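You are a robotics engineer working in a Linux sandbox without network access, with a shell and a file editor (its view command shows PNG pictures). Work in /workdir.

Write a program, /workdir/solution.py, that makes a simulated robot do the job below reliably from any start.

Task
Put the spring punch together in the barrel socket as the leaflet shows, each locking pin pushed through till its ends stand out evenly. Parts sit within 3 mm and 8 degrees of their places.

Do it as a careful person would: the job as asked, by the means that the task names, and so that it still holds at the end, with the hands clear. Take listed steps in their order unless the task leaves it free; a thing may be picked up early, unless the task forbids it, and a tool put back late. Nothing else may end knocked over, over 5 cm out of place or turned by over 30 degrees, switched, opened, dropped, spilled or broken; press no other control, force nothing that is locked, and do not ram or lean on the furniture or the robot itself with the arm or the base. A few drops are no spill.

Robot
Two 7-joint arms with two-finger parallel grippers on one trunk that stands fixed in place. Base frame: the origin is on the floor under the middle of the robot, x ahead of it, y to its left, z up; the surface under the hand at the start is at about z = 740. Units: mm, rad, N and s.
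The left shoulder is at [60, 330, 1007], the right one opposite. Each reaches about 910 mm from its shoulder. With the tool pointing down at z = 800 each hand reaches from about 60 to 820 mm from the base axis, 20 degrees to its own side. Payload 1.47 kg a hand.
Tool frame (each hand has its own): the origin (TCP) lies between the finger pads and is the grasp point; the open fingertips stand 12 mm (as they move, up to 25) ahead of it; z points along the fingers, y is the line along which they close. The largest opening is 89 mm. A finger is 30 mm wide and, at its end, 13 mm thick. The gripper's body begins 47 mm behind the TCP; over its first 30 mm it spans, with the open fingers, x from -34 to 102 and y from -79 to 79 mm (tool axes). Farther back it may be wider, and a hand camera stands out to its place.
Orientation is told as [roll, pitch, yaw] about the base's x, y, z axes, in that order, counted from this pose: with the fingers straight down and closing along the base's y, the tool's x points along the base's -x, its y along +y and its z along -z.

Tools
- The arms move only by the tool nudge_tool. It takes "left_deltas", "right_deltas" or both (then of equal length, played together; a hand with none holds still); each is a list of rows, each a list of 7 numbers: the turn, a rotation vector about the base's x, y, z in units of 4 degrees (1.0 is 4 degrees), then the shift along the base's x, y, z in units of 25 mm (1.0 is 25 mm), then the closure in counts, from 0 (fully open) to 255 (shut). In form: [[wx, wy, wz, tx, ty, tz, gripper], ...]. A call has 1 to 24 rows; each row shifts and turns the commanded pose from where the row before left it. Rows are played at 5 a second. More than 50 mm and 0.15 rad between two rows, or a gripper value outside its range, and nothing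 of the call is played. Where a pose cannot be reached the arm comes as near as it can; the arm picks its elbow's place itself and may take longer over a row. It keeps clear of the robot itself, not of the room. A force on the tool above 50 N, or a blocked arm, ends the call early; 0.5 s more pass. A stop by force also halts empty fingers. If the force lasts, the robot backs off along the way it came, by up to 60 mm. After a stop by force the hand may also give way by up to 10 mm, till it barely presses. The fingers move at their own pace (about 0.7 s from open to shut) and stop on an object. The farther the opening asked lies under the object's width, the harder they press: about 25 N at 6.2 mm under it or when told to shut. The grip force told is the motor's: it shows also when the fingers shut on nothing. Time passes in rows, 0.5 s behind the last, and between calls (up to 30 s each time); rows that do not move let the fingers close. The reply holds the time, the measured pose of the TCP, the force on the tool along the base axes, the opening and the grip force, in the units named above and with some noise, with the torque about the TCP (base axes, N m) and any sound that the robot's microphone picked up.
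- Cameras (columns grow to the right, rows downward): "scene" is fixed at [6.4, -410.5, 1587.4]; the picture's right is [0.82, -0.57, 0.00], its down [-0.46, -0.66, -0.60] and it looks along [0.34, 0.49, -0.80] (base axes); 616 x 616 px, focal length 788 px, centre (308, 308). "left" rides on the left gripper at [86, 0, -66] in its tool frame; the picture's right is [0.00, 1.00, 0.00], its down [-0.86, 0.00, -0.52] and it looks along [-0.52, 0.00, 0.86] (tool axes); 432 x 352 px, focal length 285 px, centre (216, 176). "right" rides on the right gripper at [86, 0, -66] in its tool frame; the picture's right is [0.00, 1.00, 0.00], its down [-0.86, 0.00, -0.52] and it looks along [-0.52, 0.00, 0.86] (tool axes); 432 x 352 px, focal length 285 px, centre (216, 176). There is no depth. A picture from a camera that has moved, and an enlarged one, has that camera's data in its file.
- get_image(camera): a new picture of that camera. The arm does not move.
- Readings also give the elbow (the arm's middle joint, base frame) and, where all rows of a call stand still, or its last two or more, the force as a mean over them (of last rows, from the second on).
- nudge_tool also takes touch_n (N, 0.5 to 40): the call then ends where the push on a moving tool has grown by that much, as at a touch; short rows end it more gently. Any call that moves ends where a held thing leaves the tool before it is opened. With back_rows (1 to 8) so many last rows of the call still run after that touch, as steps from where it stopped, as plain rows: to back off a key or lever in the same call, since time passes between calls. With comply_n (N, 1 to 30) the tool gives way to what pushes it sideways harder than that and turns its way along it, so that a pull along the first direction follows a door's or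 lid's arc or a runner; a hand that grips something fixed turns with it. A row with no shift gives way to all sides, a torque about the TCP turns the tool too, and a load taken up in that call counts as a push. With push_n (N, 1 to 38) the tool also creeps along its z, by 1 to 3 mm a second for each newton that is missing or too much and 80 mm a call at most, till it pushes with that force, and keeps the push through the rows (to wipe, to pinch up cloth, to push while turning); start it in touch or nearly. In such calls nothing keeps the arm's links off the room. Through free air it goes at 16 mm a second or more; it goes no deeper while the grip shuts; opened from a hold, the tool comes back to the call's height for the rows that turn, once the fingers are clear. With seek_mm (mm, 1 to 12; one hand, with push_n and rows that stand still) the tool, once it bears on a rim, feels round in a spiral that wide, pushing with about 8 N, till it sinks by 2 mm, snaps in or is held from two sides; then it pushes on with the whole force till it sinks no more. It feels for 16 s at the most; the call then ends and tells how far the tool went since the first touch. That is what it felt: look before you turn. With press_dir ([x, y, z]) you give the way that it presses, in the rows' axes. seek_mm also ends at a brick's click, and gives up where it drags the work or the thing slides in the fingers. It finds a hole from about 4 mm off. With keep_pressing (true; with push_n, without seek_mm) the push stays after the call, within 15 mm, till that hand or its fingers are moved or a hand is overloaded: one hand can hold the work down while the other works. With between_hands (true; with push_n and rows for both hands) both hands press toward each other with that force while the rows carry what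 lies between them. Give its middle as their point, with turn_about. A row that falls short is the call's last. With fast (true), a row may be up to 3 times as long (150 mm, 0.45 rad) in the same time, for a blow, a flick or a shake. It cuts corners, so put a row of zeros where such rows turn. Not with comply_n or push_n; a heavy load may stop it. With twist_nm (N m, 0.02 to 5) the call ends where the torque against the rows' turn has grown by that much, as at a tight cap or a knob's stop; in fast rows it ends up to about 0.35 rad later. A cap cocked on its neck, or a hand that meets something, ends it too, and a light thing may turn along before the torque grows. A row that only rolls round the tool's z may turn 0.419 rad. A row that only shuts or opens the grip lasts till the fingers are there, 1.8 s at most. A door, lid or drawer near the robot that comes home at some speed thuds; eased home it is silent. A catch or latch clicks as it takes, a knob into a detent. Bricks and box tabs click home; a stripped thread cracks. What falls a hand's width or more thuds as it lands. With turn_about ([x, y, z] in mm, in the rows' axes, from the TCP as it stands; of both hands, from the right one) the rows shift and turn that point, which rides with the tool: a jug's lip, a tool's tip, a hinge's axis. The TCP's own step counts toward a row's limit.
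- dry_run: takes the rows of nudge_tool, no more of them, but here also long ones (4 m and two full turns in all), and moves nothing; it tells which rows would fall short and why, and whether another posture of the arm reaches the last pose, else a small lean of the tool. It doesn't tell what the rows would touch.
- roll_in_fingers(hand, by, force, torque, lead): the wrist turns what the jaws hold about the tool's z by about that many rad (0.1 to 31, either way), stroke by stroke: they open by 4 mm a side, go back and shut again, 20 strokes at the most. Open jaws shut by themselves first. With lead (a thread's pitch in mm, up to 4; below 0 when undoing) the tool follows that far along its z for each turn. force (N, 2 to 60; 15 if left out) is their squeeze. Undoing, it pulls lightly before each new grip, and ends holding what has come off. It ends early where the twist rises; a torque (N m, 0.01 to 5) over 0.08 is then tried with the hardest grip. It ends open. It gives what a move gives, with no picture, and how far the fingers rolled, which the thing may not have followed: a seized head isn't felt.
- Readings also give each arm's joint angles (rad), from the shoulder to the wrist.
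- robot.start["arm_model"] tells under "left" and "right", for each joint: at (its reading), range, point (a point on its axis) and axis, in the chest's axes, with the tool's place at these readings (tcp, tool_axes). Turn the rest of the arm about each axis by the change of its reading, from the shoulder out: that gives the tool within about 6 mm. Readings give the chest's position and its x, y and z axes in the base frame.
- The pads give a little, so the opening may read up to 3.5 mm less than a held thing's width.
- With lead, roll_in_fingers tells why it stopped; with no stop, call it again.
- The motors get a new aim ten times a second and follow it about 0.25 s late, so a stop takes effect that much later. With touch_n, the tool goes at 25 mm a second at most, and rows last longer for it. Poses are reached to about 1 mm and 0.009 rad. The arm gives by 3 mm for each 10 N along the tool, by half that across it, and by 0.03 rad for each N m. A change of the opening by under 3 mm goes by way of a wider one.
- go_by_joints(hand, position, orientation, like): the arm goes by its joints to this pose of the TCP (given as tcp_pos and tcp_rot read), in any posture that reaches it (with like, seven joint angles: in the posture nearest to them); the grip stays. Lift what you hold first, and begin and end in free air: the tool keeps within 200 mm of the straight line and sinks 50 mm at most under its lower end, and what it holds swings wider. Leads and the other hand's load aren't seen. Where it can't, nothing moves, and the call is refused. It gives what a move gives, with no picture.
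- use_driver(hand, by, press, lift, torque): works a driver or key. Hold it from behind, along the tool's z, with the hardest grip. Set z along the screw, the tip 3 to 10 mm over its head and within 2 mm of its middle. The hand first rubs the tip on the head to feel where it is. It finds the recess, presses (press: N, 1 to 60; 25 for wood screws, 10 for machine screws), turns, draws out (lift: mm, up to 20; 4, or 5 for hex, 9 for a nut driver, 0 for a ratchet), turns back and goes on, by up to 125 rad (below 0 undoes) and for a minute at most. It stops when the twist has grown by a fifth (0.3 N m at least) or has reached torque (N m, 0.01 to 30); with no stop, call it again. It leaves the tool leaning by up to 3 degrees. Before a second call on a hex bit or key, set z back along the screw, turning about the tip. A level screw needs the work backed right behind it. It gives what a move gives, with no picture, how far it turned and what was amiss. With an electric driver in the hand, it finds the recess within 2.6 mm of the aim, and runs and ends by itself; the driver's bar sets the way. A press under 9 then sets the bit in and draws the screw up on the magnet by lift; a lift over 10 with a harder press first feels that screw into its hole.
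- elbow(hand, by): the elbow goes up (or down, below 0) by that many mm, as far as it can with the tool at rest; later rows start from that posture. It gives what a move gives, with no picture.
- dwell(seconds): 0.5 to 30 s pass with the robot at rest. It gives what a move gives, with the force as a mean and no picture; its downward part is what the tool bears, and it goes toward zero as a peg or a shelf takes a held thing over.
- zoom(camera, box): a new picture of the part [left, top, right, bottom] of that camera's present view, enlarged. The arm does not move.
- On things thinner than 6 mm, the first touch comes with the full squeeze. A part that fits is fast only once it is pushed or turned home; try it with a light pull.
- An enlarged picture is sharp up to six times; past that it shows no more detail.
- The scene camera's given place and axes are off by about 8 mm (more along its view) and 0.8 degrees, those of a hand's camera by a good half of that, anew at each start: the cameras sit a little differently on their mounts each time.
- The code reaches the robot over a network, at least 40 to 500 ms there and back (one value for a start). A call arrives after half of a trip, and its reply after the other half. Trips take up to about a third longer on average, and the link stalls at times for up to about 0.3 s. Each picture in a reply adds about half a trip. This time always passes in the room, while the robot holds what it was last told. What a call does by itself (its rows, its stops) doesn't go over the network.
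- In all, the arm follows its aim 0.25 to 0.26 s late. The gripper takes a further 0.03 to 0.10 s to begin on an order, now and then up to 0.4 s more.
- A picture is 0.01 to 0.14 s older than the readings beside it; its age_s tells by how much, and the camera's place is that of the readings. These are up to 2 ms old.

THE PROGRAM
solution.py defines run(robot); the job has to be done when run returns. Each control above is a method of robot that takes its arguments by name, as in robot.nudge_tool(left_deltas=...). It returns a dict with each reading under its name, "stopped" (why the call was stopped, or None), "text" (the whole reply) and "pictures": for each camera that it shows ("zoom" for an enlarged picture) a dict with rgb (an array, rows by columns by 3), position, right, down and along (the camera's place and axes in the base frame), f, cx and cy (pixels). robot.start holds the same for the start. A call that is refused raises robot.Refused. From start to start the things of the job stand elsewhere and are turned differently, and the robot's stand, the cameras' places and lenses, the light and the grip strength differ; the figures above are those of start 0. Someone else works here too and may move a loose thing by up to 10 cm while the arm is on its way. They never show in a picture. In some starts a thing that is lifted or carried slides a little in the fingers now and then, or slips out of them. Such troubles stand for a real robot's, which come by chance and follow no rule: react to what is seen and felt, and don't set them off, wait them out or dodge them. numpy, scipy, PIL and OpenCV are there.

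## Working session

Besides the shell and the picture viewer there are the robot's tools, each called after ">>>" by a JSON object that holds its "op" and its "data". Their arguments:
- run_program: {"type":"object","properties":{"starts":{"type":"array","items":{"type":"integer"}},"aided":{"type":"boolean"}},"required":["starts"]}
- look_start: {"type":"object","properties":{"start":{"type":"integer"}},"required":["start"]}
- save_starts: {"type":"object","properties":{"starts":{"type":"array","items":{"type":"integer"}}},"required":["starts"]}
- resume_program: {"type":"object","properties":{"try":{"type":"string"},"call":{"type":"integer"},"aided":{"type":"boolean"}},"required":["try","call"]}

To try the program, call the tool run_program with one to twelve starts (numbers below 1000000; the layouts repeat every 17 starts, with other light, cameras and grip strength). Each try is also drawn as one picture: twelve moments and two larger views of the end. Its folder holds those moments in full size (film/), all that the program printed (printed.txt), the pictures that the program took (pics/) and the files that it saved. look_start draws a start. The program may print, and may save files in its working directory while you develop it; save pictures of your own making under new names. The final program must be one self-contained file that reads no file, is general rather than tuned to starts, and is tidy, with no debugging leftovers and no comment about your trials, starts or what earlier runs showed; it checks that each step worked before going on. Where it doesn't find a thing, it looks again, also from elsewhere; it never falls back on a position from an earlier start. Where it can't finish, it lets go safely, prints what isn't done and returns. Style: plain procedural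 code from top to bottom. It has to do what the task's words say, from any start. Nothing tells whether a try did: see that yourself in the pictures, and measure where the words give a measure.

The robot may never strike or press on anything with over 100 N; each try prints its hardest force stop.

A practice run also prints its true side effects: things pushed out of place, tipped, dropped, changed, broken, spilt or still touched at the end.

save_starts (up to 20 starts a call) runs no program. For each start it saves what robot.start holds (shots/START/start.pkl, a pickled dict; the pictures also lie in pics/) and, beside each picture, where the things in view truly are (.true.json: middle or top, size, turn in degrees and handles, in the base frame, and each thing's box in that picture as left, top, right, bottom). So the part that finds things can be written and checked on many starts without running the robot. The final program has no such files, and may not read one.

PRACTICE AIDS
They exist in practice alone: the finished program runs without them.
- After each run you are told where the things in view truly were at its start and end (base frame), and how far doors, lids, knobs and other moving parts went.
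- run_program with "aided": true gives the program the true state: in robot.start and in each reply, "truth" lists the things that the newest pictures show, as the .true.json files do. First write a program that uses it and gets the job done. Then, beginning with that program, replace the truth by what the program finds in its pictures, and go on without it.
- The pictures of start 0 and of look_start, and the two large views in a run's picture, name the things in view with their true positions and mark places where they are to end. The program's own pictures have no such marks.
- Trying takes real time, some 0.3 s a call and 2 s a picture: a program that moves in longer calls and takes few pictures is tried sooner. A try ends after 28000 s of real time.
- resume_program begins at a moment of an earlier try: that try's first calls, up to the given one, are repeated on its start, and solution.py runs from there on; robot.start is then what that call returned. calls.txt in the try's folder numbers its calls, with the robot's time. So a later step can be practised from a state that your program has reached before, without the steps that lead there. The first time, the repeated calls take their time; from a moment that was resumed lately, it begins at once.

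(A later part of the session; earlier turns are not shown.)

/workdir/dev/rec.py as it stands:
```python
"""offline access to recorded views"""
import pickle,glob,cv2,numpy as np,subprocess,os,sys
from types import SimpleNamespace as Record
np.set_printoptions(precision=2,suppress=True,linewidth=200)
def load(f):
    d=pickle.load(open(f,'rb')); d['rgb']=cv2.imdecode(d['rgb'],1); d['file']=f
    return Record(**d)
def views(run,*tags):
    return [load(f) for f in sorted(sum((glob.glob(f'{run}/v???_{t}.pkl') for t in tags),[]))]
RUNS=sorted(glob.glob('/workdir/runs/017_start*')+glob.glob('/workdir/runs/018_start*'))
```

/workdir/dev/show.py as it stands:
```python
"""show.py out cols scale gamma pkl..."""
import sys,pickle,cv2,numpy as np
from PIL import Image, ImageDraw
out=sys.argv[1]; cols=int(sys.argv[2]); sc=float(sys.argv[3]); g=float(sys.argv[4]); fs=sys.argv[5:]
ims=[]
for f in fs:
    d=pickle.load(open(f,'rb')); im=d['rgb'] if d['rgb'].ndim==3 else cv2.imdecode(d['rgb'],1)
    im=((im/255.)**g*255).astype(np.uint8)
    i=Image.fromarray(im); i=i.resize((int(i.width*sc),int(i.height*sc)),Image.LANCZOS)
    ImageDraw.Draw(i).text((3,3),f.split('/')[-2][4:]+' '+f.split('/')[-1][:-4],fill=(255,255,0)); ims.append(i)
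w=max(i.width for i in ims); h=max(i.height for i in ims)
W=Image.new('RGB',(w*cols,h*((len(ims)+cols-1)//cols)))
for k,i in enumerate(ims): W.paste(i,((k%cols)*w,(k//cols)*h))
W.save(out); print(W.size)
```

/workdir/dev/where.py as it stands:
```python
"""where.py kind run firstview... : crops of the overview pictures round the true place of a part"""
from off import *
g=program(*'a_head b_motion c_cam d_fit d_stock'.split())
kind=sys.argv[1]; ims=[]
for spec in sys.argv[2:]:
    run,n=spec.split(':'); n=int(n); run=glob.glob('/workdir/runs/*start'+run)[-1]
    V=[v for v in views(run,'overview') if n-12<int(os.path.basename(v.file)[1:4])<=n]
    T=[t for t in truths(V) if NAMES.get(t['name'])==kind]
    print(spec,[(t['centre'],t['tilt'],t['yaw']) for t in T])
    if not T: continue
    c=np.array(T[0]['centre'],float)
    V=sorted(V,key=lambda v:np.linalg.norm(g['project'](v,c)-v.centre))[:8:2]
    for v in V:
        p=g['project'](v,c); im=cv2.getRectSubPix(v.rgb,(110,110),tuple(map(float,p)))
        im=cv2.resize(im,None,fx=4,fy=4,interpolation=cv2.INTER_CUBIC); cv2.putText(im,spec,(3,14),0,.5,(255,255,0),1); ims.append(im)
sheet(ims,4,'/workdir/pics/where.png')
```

```bash
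cd /workdir; grep -v "calibrate\|NOTE" runs/034_start241/log.txt | cut -c1-200 | tail -75
```

```text
[1015 t1692 v236]    stock outer spring at [ 376.4 -153.2  759. ] err [1.4 0.8 0. ] tilt 0/0 0.36
[1015 t1692 v236]    stock pin at [250.3 -54.9 743. ] err [2.3 0.1 0. ] tilt 90/0 yaw err 0.4 0.66
[1015 t1692 v236]    stock pin at [ 277.1 -371.3  743. ] err [ 0.1 -1.3  0. ] tilt 90/0 yaw err -0.6 0.69
[1015 t1692 v236]   stock done False 12 ['robot', 'behind', 'socket', 'unseen', 'leaflet', 'rest', 'stand'] cpu 761
[1057 t1767 v248]    stock plunger NONE None
[1057 t1767 v248]    stock collar at [245.8  42.6 744. ] err [ 2.8 -0.4  0. ] tilt 0/0 0.62
[1057 t1767 v248]    stock outer spring at [ 376.2 -153.3  759. ] err [1.2 0.7 0. ] tilt 0/0 0.37
[1057 t1767 v248]    stock pin at [ 277.4 -370.9  743. ] err [ 0.4 -0.9  0. ] tilt 90/0 yaw err -0.8 0.70
[1057 t1767 v248]    stock pin at [250.  -55.2 743. ] err [ 2.  -0.2  0. ] tilt 90/0 yaw err 0.6 0.68
[1057 t1767 v248]   stock done False 24 ['robot', 'behind', 'socket', 'unseen', 'leaflet', 'rest', 'stand'] cpu 839
[1057 t1767 v248] SETBACK the plunger is not to be seen | take < fit_upright < do_step
[1060 t1802 v248] == do_step plunger again cpu 839
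[1070 t1816 v251]   in place False plunger at [ 316.2 -110.3  828. ] err [-44.8 -50.3   9. ] tilt 0/65 0.0 [0.0] off axis [0. 0. 0.]
[1112 t1864 v263]    stock plunger at [382.4 -17.3 846.2] err [21.4 42.7 27.2] tilt 0/65 0.04
[1112 t1864 v263]    stock collar at [245.8  42.9 744. ] err [ 2.8 -0.1  0. ] tilt 0/0 0.65
[1112 t1864 v263]    stock outer spring at [ 376.7 -153.7  759. ] err [1.7 0.3 0. ] tilt 0/0 0.35
[1112 t1864 v263]    stock pin at [ 276.9 -371.3  743. ] err [-0.1 -1.3  0. ] tilt 90/0 yaw err -0.3 0.69
[1112 t1864 v263]    stock pin at [249.9 -55.4 743. ] err [ 1.9 -0.4  0. ] tilt 90/0 yaw err 0.5 0.63
[1112 t1864 v263]   stock done True 12 ['robot', 'behind', 'socket', 'unseen', 'leaflet', 'rest', 'stand'] cpu 886
[1121 t1906 v266]    examine FAILED plunger at [382.4 -17.3 846.2] err [21.4 42.7 27.2] tilt 0/65 [0.03] 0.0
[1121 t1906 v266] SETBACK the plunger is not where it seemed to be | examine < take < fit_upright < do_step
[1124 t1912 v266] == do_step plunger again cpu 886
[1134 t1926 v269]   in place False plunger at [ 316.2 -110.3  828. ] err [-44.8 -50.3   9. ] tilt 0/65 0.0 [0.0] off axis [0. 0. 0.]
[1176 t1976 v281]    stock plunger at [ 188.8 -249.4  758.4] err [-172.2 -189.4  -60.6] tilt 88/65 yaw err 61.7 0.12
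[1176 t1976 v281]    stock collar at [245.5  42.8 744. ] err [ 2.5 -0.2  0. ] tilt 0/0 0.67
[1176 t1976 v281]    stock outer spring at [ 376.1 -153.6  759. ] err [1.1 0.4 0. ] tilt 0/0 0.37
[1176 t1976 v281]    stock pin at [249.7 -55.  743. ] err [ 1.7 -0.   0. ] tilt 90/0 yaw err 2.0 0.62
[1176 t1976 v281]    stock pin at [ 276.6 -371.2  743. ] err [-0.4 -1.2  0. ] tilt 90/0 yaw err -0.6 0.70
[1176 t1976 v281]   stock done True 12 ['robot', 'behind', 'socket', 'unseen', 'leaflet', 'rest', 'stand'] cpu 930
[1184 t2018 v283]    examine FAILED plunger at [ 188.8 -249.4  758.4] err [-172.2 -189.4  -60.6] tilt 88/65 yaw err 61.7 [0.0] 0.0
[1184 t2018 v283] SETBACK the plunger is not where it seemed to be | examine < take < fit_upright < do_step
[1187 t2025 v283] == do_step plunger again cpu 931
[1197 t2038 v286]   in place False plunger at [ 316.2 -110.3  828. ] err [-44.8 -50.3   9. ] tilt 0/65 0.0 [0.0] off axis [0. 0. 0.]
[1239 t2086 v298]    stock plunger at [197.9  40.8 810. ] err [-163.1  100.8   -9. ] tilt 0/65 0.12
[1239 t2086 v298]    stock collar at [245.6  42.7 744. ] err [ 2.6 -0.3  0. ] tilt 0/0 0.70
[1239 t2086 v298]    stock outer spring at [ 376.8 -154.1  759. ] err [ 1.8 -0.1  0. ] tilt 0/0 0.30
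[1239 t2086 v298]    stock pin at [ 277.4 -371.6  743. ] err [ 0.4 -1.6  0. ] tilt 90/0 yaw err 0.2 0.69
[1239 t2086 v298]    stock pin at [249.8 -55.6 743. ] err [ 1.8 -0.6  0. ] tilt 90/0 yaw err 1.1 0.66
[1239 t2086 v298]   stock done True 12 ['robot', 'behind', 'socket', 'unseen', 'leaflet', 'rest', 'stand'] cpu 985
[1248 t2130 v301]    examine FAILED plunger at [197.9  40.8 810. ] err [-163.1  100.8   -9. ] tilt 0/65 [0.0] 0.0
[1248 t2130 v301] SETBACK the plunger is not where it seemed to be | examine < take < fit_upright < do_step
[1251 t2137 v301] == do_step plunger again cpu 986
[1261 t2151 v304]   in place False plunger at [ 316.2 -110.3  828. ] err [-44.8 -50.3   9. ] tilt 0/65 0.0 [0.0] off axis [0. 0. 0.]
[1303 t2197 v316]    stock plunger NONE None
[1303 t2197 v316]    stock collar at [245.2  42.7 744. ] err [ 2.2 -0.3  0. ] tilt 0/0 0.65
[1303 t2197 v316]    stock outer spring at [ 376.6 -152.9  759. ] err [1.6 1.1 0. ] tilt 0/0 0.34
[1303 t2197 v316]    stock pin at [ 276.7 -371.5  743. ] err [-0.3 -1.5  0. ] tilt 90/0 yaw err -0.6 0.69
[1303 t2197 v316]    stock pin at [250.1 -54.8 743. ] err [2.1 0.2 0. ] tilt 90/0 yaw err 0.8 0.62
[1303 t2197 v316]   stock done False 12 ['robot', 'behind', 'socket', 'unseen', 'leaflet', 'rest', 'stand'] cpu 1045
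[1345 t2272 v328]    stock plunger at [338.2 -69.  818. ] err [-22.8  -9.   -1. ] tilt 0/65 0.12
[1345 t2272 v328]    stock collar at [245.9  42.5 744. ] err [ 2.9 -0.5  0. ] tilt 0/0 0.63
[1345 t2272 v328]    stock outer spring at [ 376.6 -153.4  759. ] err [1.6 0.6 0. ] tilt 0/0 0.39
[1345 t2272 v328]    stock pin at [ 277.  -371.4  743. ] err [ 0.  -1.4  0. ] tilt 90/0 yaw err -0.9 0.71
[1345 t2272 v328]    stock pin at [250.4 -55.6 743. ] err [ 2.4 -0.6  0. ] tilt 90/0 yaw err 0.2 0.66
[1345 t2272 v328]   stock done True 24 ['robot', 'behind', 'socket', 'unseen', 'leaflet', 'rest', 'stand'] cpu 1142
[1354 t2314 v331]    examine FAILED plunger at [338.2 -69.  818. ] err [-22.8  -9.   -1. ] tilt 0/65 [0.0] 0.0
[1354 t2314 v331] SETBACK the plunger is not where it seemed to be | examine < take < fit_upright < do_step
[1357 t2319 v331] == do_step plunger again cpu 1143
[1367 t2332 v334]   in place False plunger at [ 316.2 -110.3  828. ] err [-44.8 -50.3   9. ] tilt 0/65 0.0 [0.0] off axis [0. 0. 0.]
[1409 t2379 v346]    stock plunger NONE None
[1409 t2379 v346]    stock collar at [245.7  43.1 744. ] err [2.7 0.1 0. ] tilt 0/0 0.65
[1409 t2379 v346]    stock outer spring at [ 376.1 -153.7  759. ] err [1.1 0.3 0. ] tilt 0/0 0.30
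[1409 t2379 v346]    stock pin at [ 277.5 -371.2  743. ] err [ 0.5 -1.2  0. ] tilt 90/0 yaw err -0.0 0.70
[1409 t2379 v346]    stock pin at [250.  -55.2 743. ] err [ 2.  -0.2  0. ] tilt 90/0 yaw err 0.9 0.62
[1409 t2379 v346]   stock done False 12 ['robot', 'behind', 'socket', 'unseen', 'leaflet', 'rest', 'stand'] cpu 1210
[1451 t2458 v358]    stock plunger at [ 190.9 -346.5  762.7] err [-170.1 -286.5  -56.3] tilt 85/65 yaw err -118.9 0.10
[1451 t2458 v358]    stock collar at [245.7  42.8 744. ] err [ 2.7 -0.2  0. ] tilt 0/0 0.67
[1451 t2458 v358]    stock outer spring at [ 376.3 -153.3  759. ] err [1.3 0.7 0. ] tilt 0/0 0.41
[1451 t2458 v358]    stock pin at [ 277.3 -371.1  743. ] err [ 0.3 -1.1  0. ] tilt 90/0 yaw err -0.4 0.71
[1451 t2458 v358]    stock pin at [250.1 -55.1 743. ] err [ 2.1 -0.1  0. ] tilt 90/0 yaw err 0.7 0.64
[1451 t2458 v358]   stock done True 24 ['robot', 'behind', 'socket', 'unseen', 'leaflet', 'rest', 'stand'] cpu 1296
[1451 t2458 v358]    examine FAILED plunger at [ 190.9 -346.5  762.7] err [-170.1 -286.5  -56.3] tilt 85/65 yaw err -118.9 [0.64] 0.0
[1451 t2458 v358] SETBACK neither camera gets a view | look_round < close_views < examine < take < fit_upright < do_step
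[1451 t2458 v358] == clear_hands  cpu 1296
[1454 t2492 v358] end cpu 1296
```

```bash
cd /workdir; cat dev/surveys.py dev/off.py dev/ed.py
```

```text
"""recorded surveys: helpers"""
from off import *
import re,time
ALL='a_head b_motion c_cam d_fit d_stock e_act f_fit g_run'.split()
def surveys(run):
    """(last view number, count) of each take_stock of a run"""
    return [(int(m[0]),int(m[1])) for m in re.findall(r'v(\d+)\]\s+stock done \w+ (\d+)',open(run+'/log.txt').read())]
def setup(g,run,n,count=12):
    fs=[f for f in sorted(glob.glob(run+'/v???_overview.pkl')) if int(os.path.basename(f)[1:4])<=n][-count:]
    V=[load(f) for f in fs]; cell=g['cell']
    ds=[pickle.load(open(f,'rb')) for f in sorted(glob.glob(run+'/cell_*.pkl'),key=lambda f:int(f.split('_')[-1][:-4]))]
    d=next(d for d in ds if d['loose']); vars(cell).update(d); cell.missed=[]; cell.loose=[]
    cell.fixtures={k:v for k,v in cell.fixtures.items() if k in('robot','socket','unseen','behind')}
    cell.fitted=[Record(**p) for p in V[-1].fitted]; cell.corner=V[-1].corner
    return V
def R(s): return glob.glob('/workdir/runs/*start%s'%s)[-1]
"""load the program's parts offline"""
import sys; sys.path.insert(0,'/workdir/dev')
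from rec import *
def program(*parts):
    g={}
    for p in parts: exec(compile(open(f'/workdir/src/{p}.py').read(),f'/workdir/src/{p}.py','exec'),g)
    return g
from PIL import Image, ImageDraw
def overlay(g,view,outlines,scale=1,gamma=0.8,text=''):
    im=cv2.resize(((view.rgb/255.)**gamma*255).astype(np.uint8),None,fx=scale,fy=scale,interpolation=cv2.INTER_CUBIC)
    for o,col in zip(outlines,[(255,0,0),(0,255,0),(0,255,255),(255,0,255),(255,255,0)]*9):
        for e in o:
            for p in g['project'](view,e[1]):
                if np.all(np.abs(p)<3000): cv2.circle(im,(int(p[0]*scale*16-8),int(p[1]*scale*16-8)),14,col,-1,cv2.LINE_AA,4)
    cv2.putText(im,text or view.file[-38:-4],(3,12),0,0.4,(255,255,0),1)
    return im
def sheet(ims,cols,out='/tmp/a.png'):
    h=max(i.shape[0] for i in ims); w=max(i.shape[1] for i in ims)
    W=np.zeros((h*((len(ims)+cols-1)//cols),w*cols,3),np.uint8)
    for k,i in enumerate(ims): W[k//cols*h:k//cols*h+i.shape[0],k%cols*w:k%cols*w+i.shape[1]]=i
    Image.fromarray(W).save(out)
CALS=pickle.load(open('/workdir/dev/cals.pkl','rb')) if os.path.exists('/workdir/dev/cals.pkl') else {}
def ready(g,V,cal=True):
    for v in V:
        run=os.path.dirname(v.file)
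        v.place,v.axes=g['camera_pose'](v,CALS[run,v.hand][:6] if cal else np.zeros(6)); g['develop'](v)
    return V
def first_survey(run):
    return [v for v in views(run,'survey')][:8]
NAMES = {"drilled barrel": "barrel", "return spring": "return spring", "pointed plunger": "plunger","locking pin": "pin", "outer spring": "outer spring", "brass collar": "collar"}
def truths(V):
    tr={}
    for v in V:
        for t in v.truth: tr[t['name'],tuple(t['centre'])]=t
    return list(tr.values())
def versus(part,tr):
    c=[t for t in tr if NAMES.get(t['name'])==part.kind]
    if not c: return np.full(3,np.nan),None
    t=min(c,key=lambda t:np.linalg.norm(part.middle-t['centre']))
    return part.middle-t['centre'],t
def sub(f,a,b,n=1):
    f='/workdir/src/'+f+'.py'; s=open(f).read(); assert s.count(a)==n,(f,a,s.count(a)); open(f,'w').write(s.replace(a,b))
def cut(f,start,end,b):
    f='/workdir/src/'+f+'.py'; s=open(f).read(); assert s.count(start)==1,(f,start); i=s.index(start); j=s.index(end,i+1) if end else len(s); open(f,'w').write(s[:i]+b+s[j:])
```

```bash
cd /workdir; ./py dev/where.py plunger 241:248; grep -v "calibrate\|NOTE\|stock" runs/034_start241/log.txt | cut -c1-190 | head -60
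```

```text
241:248 [([361.0, -60.0, 819.0], 65, -59.0)]
[0 t0 v0] == clear_hands  cpu 0
[5 t9 v0] == outer  cpu 0
[95 t152 v27] == make_room  cpu 96
[95 t152 v27] == do_step barrel  cpu 98
[107 t204 v30]    examine barrel at [482.1  63.1 782.5] err [0.1 0.1 0.5] tilt 0/0 bore err -0.5 0.9
[117 t219 v31]    last look left barrel at [480.9  62.9 782.5] err [-1.1 -0.1  0.5] tilt 0/0 bore err -0.5 0.9
[128 t231 v32]    sag -1.0 barrel at [480.7  62.9 782.5] err [ 0.7 -0.1  0.5] tilt 0/0 bore err -0.5
[131 t233 v33]    sag 0.0 barrel at [480.2  63.1 801.3] err [ 0.2  0.1 -0.7] tilt 0/0 bore err -0.6
[131 t233 v33]    picked left barrel [-1.4  0.  33.2] [ -0.1   0.  -57.3] yaw 105 w 24.8
[132 t236 v33]    DROP barrel [480.2  62.4 931.3]
[133 t238 v33] SETBACK dropped on purpose: barrel | play < travel < go_before < fit_upright < do_step
[136 t244 v33] == do_step barrel again cpu 101
[146 t258 v36]   in place False barrel at [ 317.1 -109.9  792.5] err [-217.9 -125.9   38.5] tilt 0/88 0.0 [0.0] off axis [0. 0. 0.]
[198 t349 v51]    examine FAILED barrel at [400.7  -4.9 781.9] err [-134.3  -20.9   27.9] tilt 0/88 [0.0] 0.06
[198 t349 v51] SETBACK the barrel is not where it seemed to be | examine < take < fit_upright < do_step
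[201 t355 v51] == do_step barrel again cpu 203
[211 t369 v54]   in place False barrel at [ 317.1 -109.9  792.5] err [-217.9 -125.9   38.5] tilt 0/88 0.0 [0.0] off axis [0. 0. 0.]
[262 t460 v69]    examine FAILED barrel at [436.1   8.3 782.5] err [-98.9  -7.7  28.5] tilt 0/88 [0.0] 0.06
[262 t460 v69] SETBACK the barrel is not where it seemed to be | examine < take < fit_upright < do_step
[265 t468 v69] == do_step barrel again cpu 269
[275 t482 v72]   in place False barrel at [ 317.1 -109.9  792.5] err [-217.9 -125.9   38.5] tilt 0/88 0.0 [0.0] off axis [0. 0. 0.]
[326 t573 v87]    examine FAILED barrel at [392.1  -8.8 790.6] err [-142.9  -24.8   36.6] tilt 0/88 [0.0] 0.06
[326 t573 v87] SETBACK the barrel is not where it seemed to be | examine < take < fit_upright < do_step
[329 t580 v87] == do_step barrel again cpu 322
[339 t594 v90]   in place False barrel at [ 317.1 -109.9  792.5] err [-217.9 -125.9   38.5] tilt 0/88 0.0 [0.0] off axis [0. 0. 0.]
[391 t690 v105]    examine FAILED barrel at [404.2 -36.1 782.1] err [-130.8  -52.1   28.1] tilt 0/88 [0.03] 0.06
[391 t690 v105] SETBACK the barrel is not where it seemed to be | examine < take < fit_upright < do_step
[394 t698 v105] == do_step barrel again cpu 401
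[404 t711 v108]   in place False barrel at [ 317.1 -109.9  792.5] err [-217.9 -125.9   38.5] tilt 0/88 0.0 [0.0] off axis [0. 0. 0.]
[455 t807 v123]    examine barrel at [535.2  13.7 752.5] err [ 0.2 -2.3 -1.5] tilt 90/88 yaw err 170.6 0.23
[455 t807 v123]    examine barrel at [535.2  13.7 752.5] err [ 0.2 -2.3 -1.5] tilt 90/88 yaw err 170.6 0.23
[464 t821 v124]    last look right barrel at [535.8  13.1 752.5] err [ 0.8 -2.9 -1.5] tilt 90/88 yaw err 170.3 0.26
[479 t840 v124]    picked right barrel [-47.5   0.   22.4] [-57.3   0.   -0.1] yaw -39 w 21.8
[487 t851 v124]     touch short by [-0.2  0.6 -5.9] [-1.0, -0.6, -1.1] [517.3  99.8 752.3]
[489 t854 v124]    set down barrel [517.3  99.8 752.5]
[499 t869 v127]    examine barrel at [515.6  96.9 752.5] err [ 0.6 -0.1 -0.5] tilt 90/90 yaw err -0.8 0.28
[509 t886 v128]    last look left barrel at [516.2  97.2 752.5] err [ 1.2  0.2 -0.5] tilt 90/90 yaw err -0.9 0.44
[518 t896 v128]    picked left barrel [-2.3  0.  20.8] [-39.9   0.  -41.1] yaw -1 w 24.4
[522 t905 v128]     touch short by [ 0.   0.2 -6.6] [-0.3, 0.1, -0.2] [517.2 100.  783.2]
[524 t909 v128]    set down barrel [517.2 100.  782.5]
[535 t927 v131]    examine barrel at [518.5 101.3 782.5] err [-0.5  0.3  0.5] tilt 0/0 bore err -0.0 0.94
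[544 t939 v132]    last look left barrel at [518.6  98.8 782.5] err [-0.4 -2.2  0.5] tilt 0/0 bore err -0.0 0.78
[561 t956 v133]    sag 0.0 barrel at [518.6  99.5 782.6] err [-0.4  0.5 -0.4] tilt 0/1 bore err -0.0
[564 t958 v134]    sag 0.0 barrel at [518.1  98.1 802.3] err [-0.9 -0.9  0.3] tilt 0/0 bore err -0.2
[564 t958 v134]    picked left barrel [ 0.7  0.  30.6] [ -0.3   0.  -57.3] yaw -165 w 24.8
[571 t970 v135]    sag 0.0 barrel at [ 316.9 -110.9  837.3] err [-0.1  1.1 -0.7] tilt 0/0 bore err -0.4
[582 t984 v135]     touch short by [ 1.5  0.6 -2.3] [1.0, -0.4, -1.5] [ 315.8 -110.5  792.8]
[582 t984 v135]    lower_in True [ 317.1 -109.9  812.5] [ 315.8 -110.5  792.8]
[594 t1000 v138]   in place True barrel at [ 316.1 -110.4  792.5] err [-0.9 -0.4  0.5] tilt 0/0 bore err -0.7 0.81 [0.0] off axis [-0.5 -0.2  0. ]
[597 t1004 v139]    bore light -0.47
[597 t1004 v139] == do_step return spring  cpu 471
[607 t1027 v142]    examine return spring at [394.5  40.9 768. ] err [ 0.5 -0.1  0. ] tilt 0/0 0.61
[616 t1040 v143]    last look left return spring at [392.9  40.2 768. ] err [-1.1 -0.8  0. ] tilt 0/0 0.69
[625 t1052 v143]    picked left return spring [ 0.4  0.  35.9] [  0.2   0.  -57.3] yaw 75 w 9.5
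[626 t1054 v143]    DROP return spring [379.   14.3 884.9]
[627 t1056 v143] SETBACK dropped on purpose: return spring | play < travel < go_before < fit_upright < do_step
[630 t1062 v143] == do_step return spring again cpu 475
[634 t1066 v144]    bore light -0.54
[634 t1066 v144]   in place False return spring at [ 316.7 -110.1  778. ] err [-166.3 -128.1   33. ] tilt 0/90 0.61 [0.61] off axis [0. 0. 0.]
[688 t1172 v159]    examine return spring at [482.4  18.2 745. ] err [-0.6  0.2  0. ] tilt 90/90 yaw err 2.6 0.51
```

View /workdir/pics/where.png

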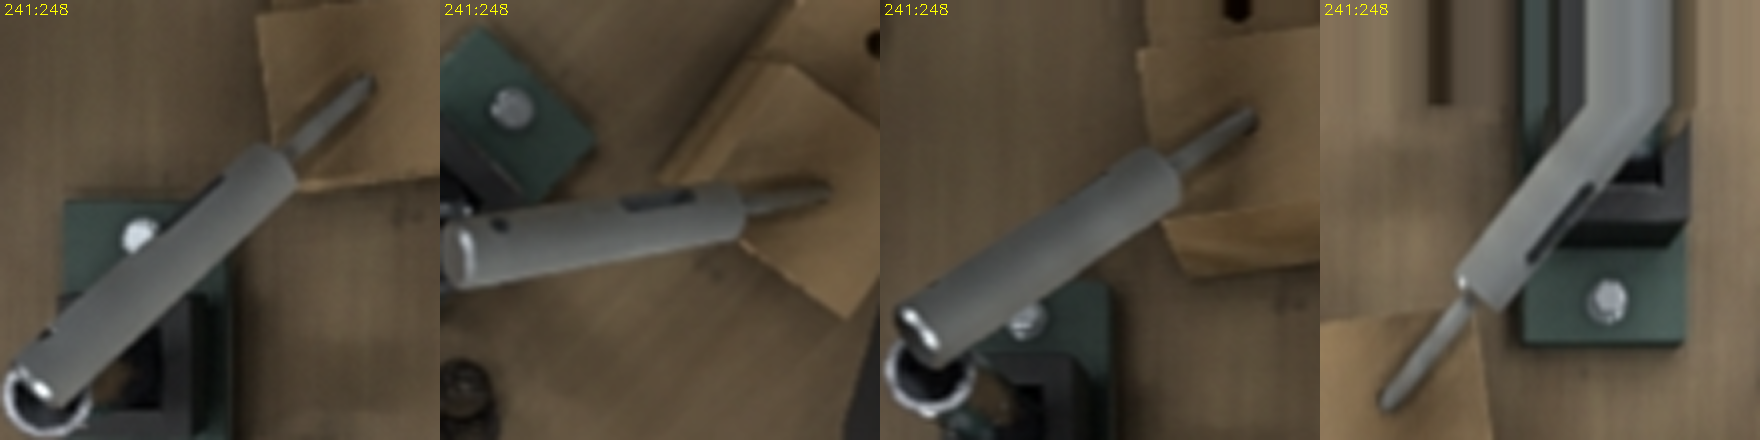

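```bash
cd /workdir; for s in 240 247; do grep -v "calibrate\|NOTE" runs/034_start$s/log.txt | grep -i "return spring\|SETBACK" | cut -c1-190 | grep -v "in place\|== do" ; echo; done
```

```text
[45 t55 v12]    stock return spring at [384.7  87.7 768. ] err [-1.3 -3.3  0. ] tilt 0/0 0.48
[101 t168 v29]    stock return spring at [385.5  89.7 768. ] err [-0.5 -1.3  0. ] tilt 0/0 0.49
[169 t307 v37] SETBACK the barrel slipped out of the fingers | play < play < slide < pick_up < move_aside < take < fit_upright < do_step
[227 t379 v52]    stock return spring at [386.3  90.  768. ] err [ 0.3 -1.   0. ] tilt 0/0 0.51
[305 t526 v62] SETBACK dropped on purpose: barrel | play < travel < go_before < fit_upright < do_step
[361 t601 v77]    stock return spring at [385.4  90.3 768. ] err [-0.6 -0.7  0. ] tilt 0/0 0.54
[439 t734 v91]    examine return spring at [386.2  91.2 768. ] err [0.2 0.2 0. ] tilt 0/0 0.48
[449 t750 v92]    last look left return spring at [385.2  90.3 768. ] err [-0.8 -0.7  0. ] tilt 0/0 0.7
[453 t755 v93]    last look left return spring at [385.2  90.3 768. ] err [-0.8 -0.7  0. ] tilt 0/0 0.63
[462 t768 v93]    picked left return spring [-6.8  0.  32.4] [ 30.3   0.  -48.6] yaw 75 w 9.8
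[463 t771 v93]    DROP return spring [384.5  92.6 935. ]
[464 t773 v93] SETBACK dropped on purpose: return spring | play < travel < go_before < fit_upright < do_step
[514 t837 v106]    stock return spring at [311.  119.4 745. ] err [0.  0.4 0. ] tilt 90/90 yaw err -179.4 0.29
[523 t881 v109]    examine return spring at [310.7 119.7 745. ] err [-0.3  0.7  0. ] tilt 90/90 yaw err 179.9 0.62
[534 t902 v110]    last look left return spring at [310.3 119.1 745. ] err [-0.7  0.1  0. ] tilt 90/90 yaw err 178.9 0.42
[549 t919 v110]    picked left return spring [-1.   0.  33.8] [-40.    0.  -41.1] yaw 91 w 9.5
[550 t926 v110] SETBACK the return spring slipped out of the fingers | play < play < travel < go_before < fit_upright < do_step
[601 t992 v123]    stock return spring at [444.1 103.3 753.1] err [-5.9  4.3  8.1] tilt 89/90 yaw err 11.7 0.13
[610 t1037 v126]    examine FAILED return spring at [444.1 103.3 753.1] err [-5.9  4.3  8.1] tilt 89/90 yaw err 11.7 [0.11] 0.42
[610 t1037 v126] SETBACK the return spring is not where it seemed to be | examine < take < fit_upright < do_step
[659 t1101 v139]    stock return spring at [443.6 168.4 752.7] err [-6.4 69.4  7.7] tilt 87/90 yaw err 101.4 0.12
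[668 t1145 v142]    examine return spring at [440.3 169.  755.2] err [-9.7 70.  10.2] tilt 89/90 yaw err 102.2 0.17
[668 t1145 v142]    examine return spring at [440.3 169.  755.2] err [-9.7 70.  10.2] tilt 89/90 yaw err 102.2 0.17
[678 t1165 v143]    last look left return spring at [440.  168.3 755.2] err [-10.   69.3  10.2] tilt 89/90 yaw err 103.3 0.19
[687 t1176 v143] SETBACK the fingers came down on something at the return spring | pick_up < move_aside < take < fit_upright < do_step
[738 t1242 v156]    stock return spring at [443.1 168.5 755.3] err [-6.9 69.5 10.3] tilt 86/90 yaw err 101.8 0.13
[747 t1287 v159]    examine return spring at [437.7 170.1 754.8] err [-12.3  71.1   9.8] tilt 89/90 yaw err 102.0 0.16
[756 t1302 v160]    last look right return spring at [439.7 170.4 754.8] err [-10.3  71.4   9.8] tilt 89/90 yaw err 102.1 0.31
[756 t1302 v160] SETBACK no way to take the return spring | approach < pick_up < take < fit_upright < do_step
[806 t1368 v173]    stock return spring at [ 343.8 -107.3  761.3] err [-106.2 -206.3   16.3] tilt 89/90 yaw err 49.8 0.08
[815 t1410 v176]    examine FAILED return spring at [ 343.8 -107.3  761.3] err [-106.2 -206.3   16.3] tilt 89/90 yaw err 49.8 [0.12] 0.31
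[815 t1410 v176] SETBACK the return spring is not where it seemed to be | examine < take < fit_upright < do_step
[864 t1471 v189]    stock return spring at [445.  167.6 753.8] err [-5.  68.6  8.8] tilt 83/90 yaw err 103.0 0.13
[873 t1516 v192]    examine return spring at [439.9 168.9 754.8] err [-10.1  69.9   9.8] tilt 90/90 yaw err 102.1 0.15
[882 t1531 v193]    last look right return spring at [439.9 169.6 754.8] err [-10.1  70.6   9.8] tilt 90/90 yaw err 102.1 0.27
[892 t1542 v193] SETBACK the fingers came down on something at the return spring | pick_up < take < fit_upright < do_step
[943 t1607 v206]    stock return spring at [443.3 168.9 752.7] err [-6.7 69.9  7.7] tilt 90/90 yaw err 103.4 0.11
[952 t1651 v209]    examine return spring at [438.  169.8 754.6] err [-12.   70.8   9.6] tilt 90/90 yaw err 102.1 0.16
[952 t1651 v209]    examine return spring at [438.  169.8 754.6] err [-12.   70.8   9.6] tilt 90/90 yaw err 102.1 0.16
[962 t1672 v210]    last look left return spring at [438.6 170.  754.6] err [-11.4  71.    9.6] tilt 90/90 yaw err 102.7 0.22
[969 t1681 v210] SETBACK the fingers came down on something at the return spring | pick_up < move_aside < take < fit_upright < do_step
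[1020 t1745 v223]    stock return spring at [449.8 103.  764. ] err [-0.2  4.  19. ] tilt 0/90 0.08
[1029 t1788 v226]    examine FAILED return spring at [449.8 103.  764. ] err [-0.2  4.  19. ] tilt 0/90 [0.0] 0.22
[1029 t1788 v226] SETBACK the return spring is not where it seemed to be | examine < take < fit_upright < do_step
[1078 t1850 v239]    stock return spring at [445.4 167.5 745. ] err [-4.6 68.5  0. ] tilt 90/90 yaw err 103.0 0.13
[1087 t1896 v242]    examine return spring at [439.3 169.5 754.5] err [-10.7  70.5   9.5] tilt 89/90 yaw err 102.1 0.15
[1087 t1896 v242]    examine return spring at [439.3 169.5 754.5] err [-10.7  70.5   9.5] tilt 89/90 yaw err 102.1 0.15
[1097 t1915 v243]    last look left return spring at [439.3 168.9 754.5] err [-10.7  69.9   9.5] tilt 89/90 yaw err 103.3 0.2
[1104 t1924 v243] SETBACK the fingers came down on something at the return spring | pick_up < move_aside < take < fit_upright < do_step

[45 t55 v12]    stock return spring at [343.5  40.1 768. ] err [1.5 0.1 0. ] tilt 0/0 0.58
[98 t164 v28]    stock return spring at [342.   38.2 768. ] err [ 0.  -1.8  0. ] tilt 0/0 0.57
[133 t250 v34] SETBACK dropped on purpose: barrel | play < travel < go_before < fit_upright < do_step
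[189 t326 v49]    stock return spring at [342.1  37.8 768. ] err [ 0.1 -2.2  0. ] tilt 0/0 0.50
[263 t465 v63]    examine return spring at [341.6  39.8 768. ] err [-0.4 -0.2  0. ] tilt 0/0 0.61
[273 t481 v64]    last look left return spring at [342.1  40.  768. ] err [0.1 0.  0. ] tilt 0/0 0.54
[286 t498 v64]    picked left return spring [-7.2  0.  33.1] [ 30.    0.  -48.8] yaw 75 w 9.2
[287 t502 v64]    DROP return spring [320.4 -87.2 933.2]
[288 t504 v64] SETBACK dropped on purpose: return spring | play < travel < go_before < fit_upright < do_step
[338 t572 v77]    stock return spring at [356.2 -70.6 751.7] err [2.2 1.4 0.7] tilt 72/105 yaw err 1.2 0.16
[349 t621 v80]    examine return spring at [355.  -72.3 752.4] err [ 1.  -0.3  1.4] tilt 68/105 yaw err 13.5 0.14
[358 t637 v81]    last look right return spring at [354.4 -72.1 752.4] err [ 0.4 -0.1  1.4] tilt 68/105 yaw err 10.2 0.31
[358 t637 v81] SETBACK no way to take the return spring | approach < pick_up < take < fit_upright < do_step
[408 t702 v94]    stock return spring at [381.6 100.9 751.6] err [ 27.6 172.9   0.6] tilt 86/105 yaw err -55.1 0.15
[417 t745 v97]    examine return spring at [380.  106.8 755.9] err [ 26.  178.8   4.9] tilt 89/105 yaw err -54.7 0.14
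[427 t762 v98]    last look left return spring at [380.3 106.2 755.9] err [ 26.3 178.2   4.9] tilt 89/105 yaw err -54.2 0.34
[435 t772 v98] SETBACK the fingers came down on something at the return spring | pick_up < take < fit_upright < do_step
[486 t840 v111]    stock return spring at [354.2 -73.1 750.5] err [ 0.2 -1.1 -0.5] tilt 75/105 yaw err 10.5 0.14
[495 t885 v114]    examine return spring at [353.5 -71.3 749.1] err [-0.5  0.7 -1.9] tilt 72/105 yaw err 11.6 0.14
[495 t885 v114] SETBACK no way to take the return spring | shove < move_aside < take < fit_upright < do_step
[544 t984 v127]    stock return spring at [382.7 100.2 745. ] err [ 28.7 172.2  -6. ] tilt 90/105 yaw err -53.5 0.18
[553 t1028 v130]    examine FAILED return spring at [382.7 100.2 745. ] err [ 28.7 172.2  -6. ] tilt 90/105 yaw err -53.5 [0.06] 0.34
[553 t1028 v130] SETBACK the return spring is not where it seemed to be | examine < take < fit_upright < do_step
[602 t1094 v143]    stock return spring at [340.4 -65.8 772. ] err [-13.6   6.2  21. ] tilt 0/105 0.15
[612 t1145 v146]    examine FAILED return spring at [340.4 -65.8 772. ] err [-13.6   6.2  21. ] tilt 0/105 [0.0] 0.34
[612 t1145 v146] SETBACK the return spring is not where it seemed to be | examine < take < fit_upright < do_step
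[661 t1213 v159]    stock return spring at [355.5 -71.4 753. ] err [1.5 0.6 2. ] tilt 71/105 yaw err 3.7 0.18
[670 t1257 v162]    examine return spring at [354.  -71.4 750.9] err [-0.   0.6 -0.1] tilt 69/105 yaw err 10.3 0.14
[670 t1257 v162] SETBACK no way to take the return spring | shove < move_aside < take < fit_upright < do_step
[719 t1343 v175]    stock return spring at [350.9 -71.1 745. ] err [-3.1  0.9 -6. ] tilt 90/105 yaw err -51.4 0.09
[728 t1388 v178]    examine FAILED return spring at [350.9 -71.1 745. ] err [-3.1  0.9 -6. ] tilt 90/105 yaw err -51.4 [0.1] 0.34
[728 t1388 v178] SETBACK the return spring is not where it seemed to be | examine < take < fit_upright < do_step
[777 t1448 v191]    stock return spring at [355.7 -77.2 764. ] err [ 1.7 -5.2 13. ] tilt 0/105 0.16
[786 t1495 v194]    examine FAILED return spring at [355.7 -77.2 764. ] err [ 1.7 -5.2 13. ] tilt 0/105 [0.0] 0.34
[786 t1495 v194] SETBACK the return spring is not where it seemed to be | examine < take < fit_upright < do_step
[835 t1560 v207]    stock return spring at [381.1  76.1 753.7] err [ 27.1 148.1   2.7] tilt 89/105 yaw err -54.7 0.12
[844 t1604 v210]    examine FAILED return spring at [381.1  76.1 753.7] err [ 27.1 148.1   2.7] tilt 89/105 yaw err -54.7 [0.06] 0.34
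[844 t1604 v210] SETBACK the return spring is not where it seemed to be | examine < take < fit_upright < do_step
```

```bash
cd /workdir; r=runs/034_start240; q=runs/034_start247; ./py dev/show.py pics/a.png 3 1.3 0.8 $r/v124* $r/v125* $r/v126* $r/v140* $r/v141* $r/v142* $q/v078* $q/v079* $q/v080*; ./py dev/where.py "return spring" 240:123 247:77
```

```text
(1683, 1371)
240:123 [([450.0, 99.0, 745.0], 90, 131.0)]
247:77 [([354.0, -72.0, 751.0], 105, -127.0)]
```

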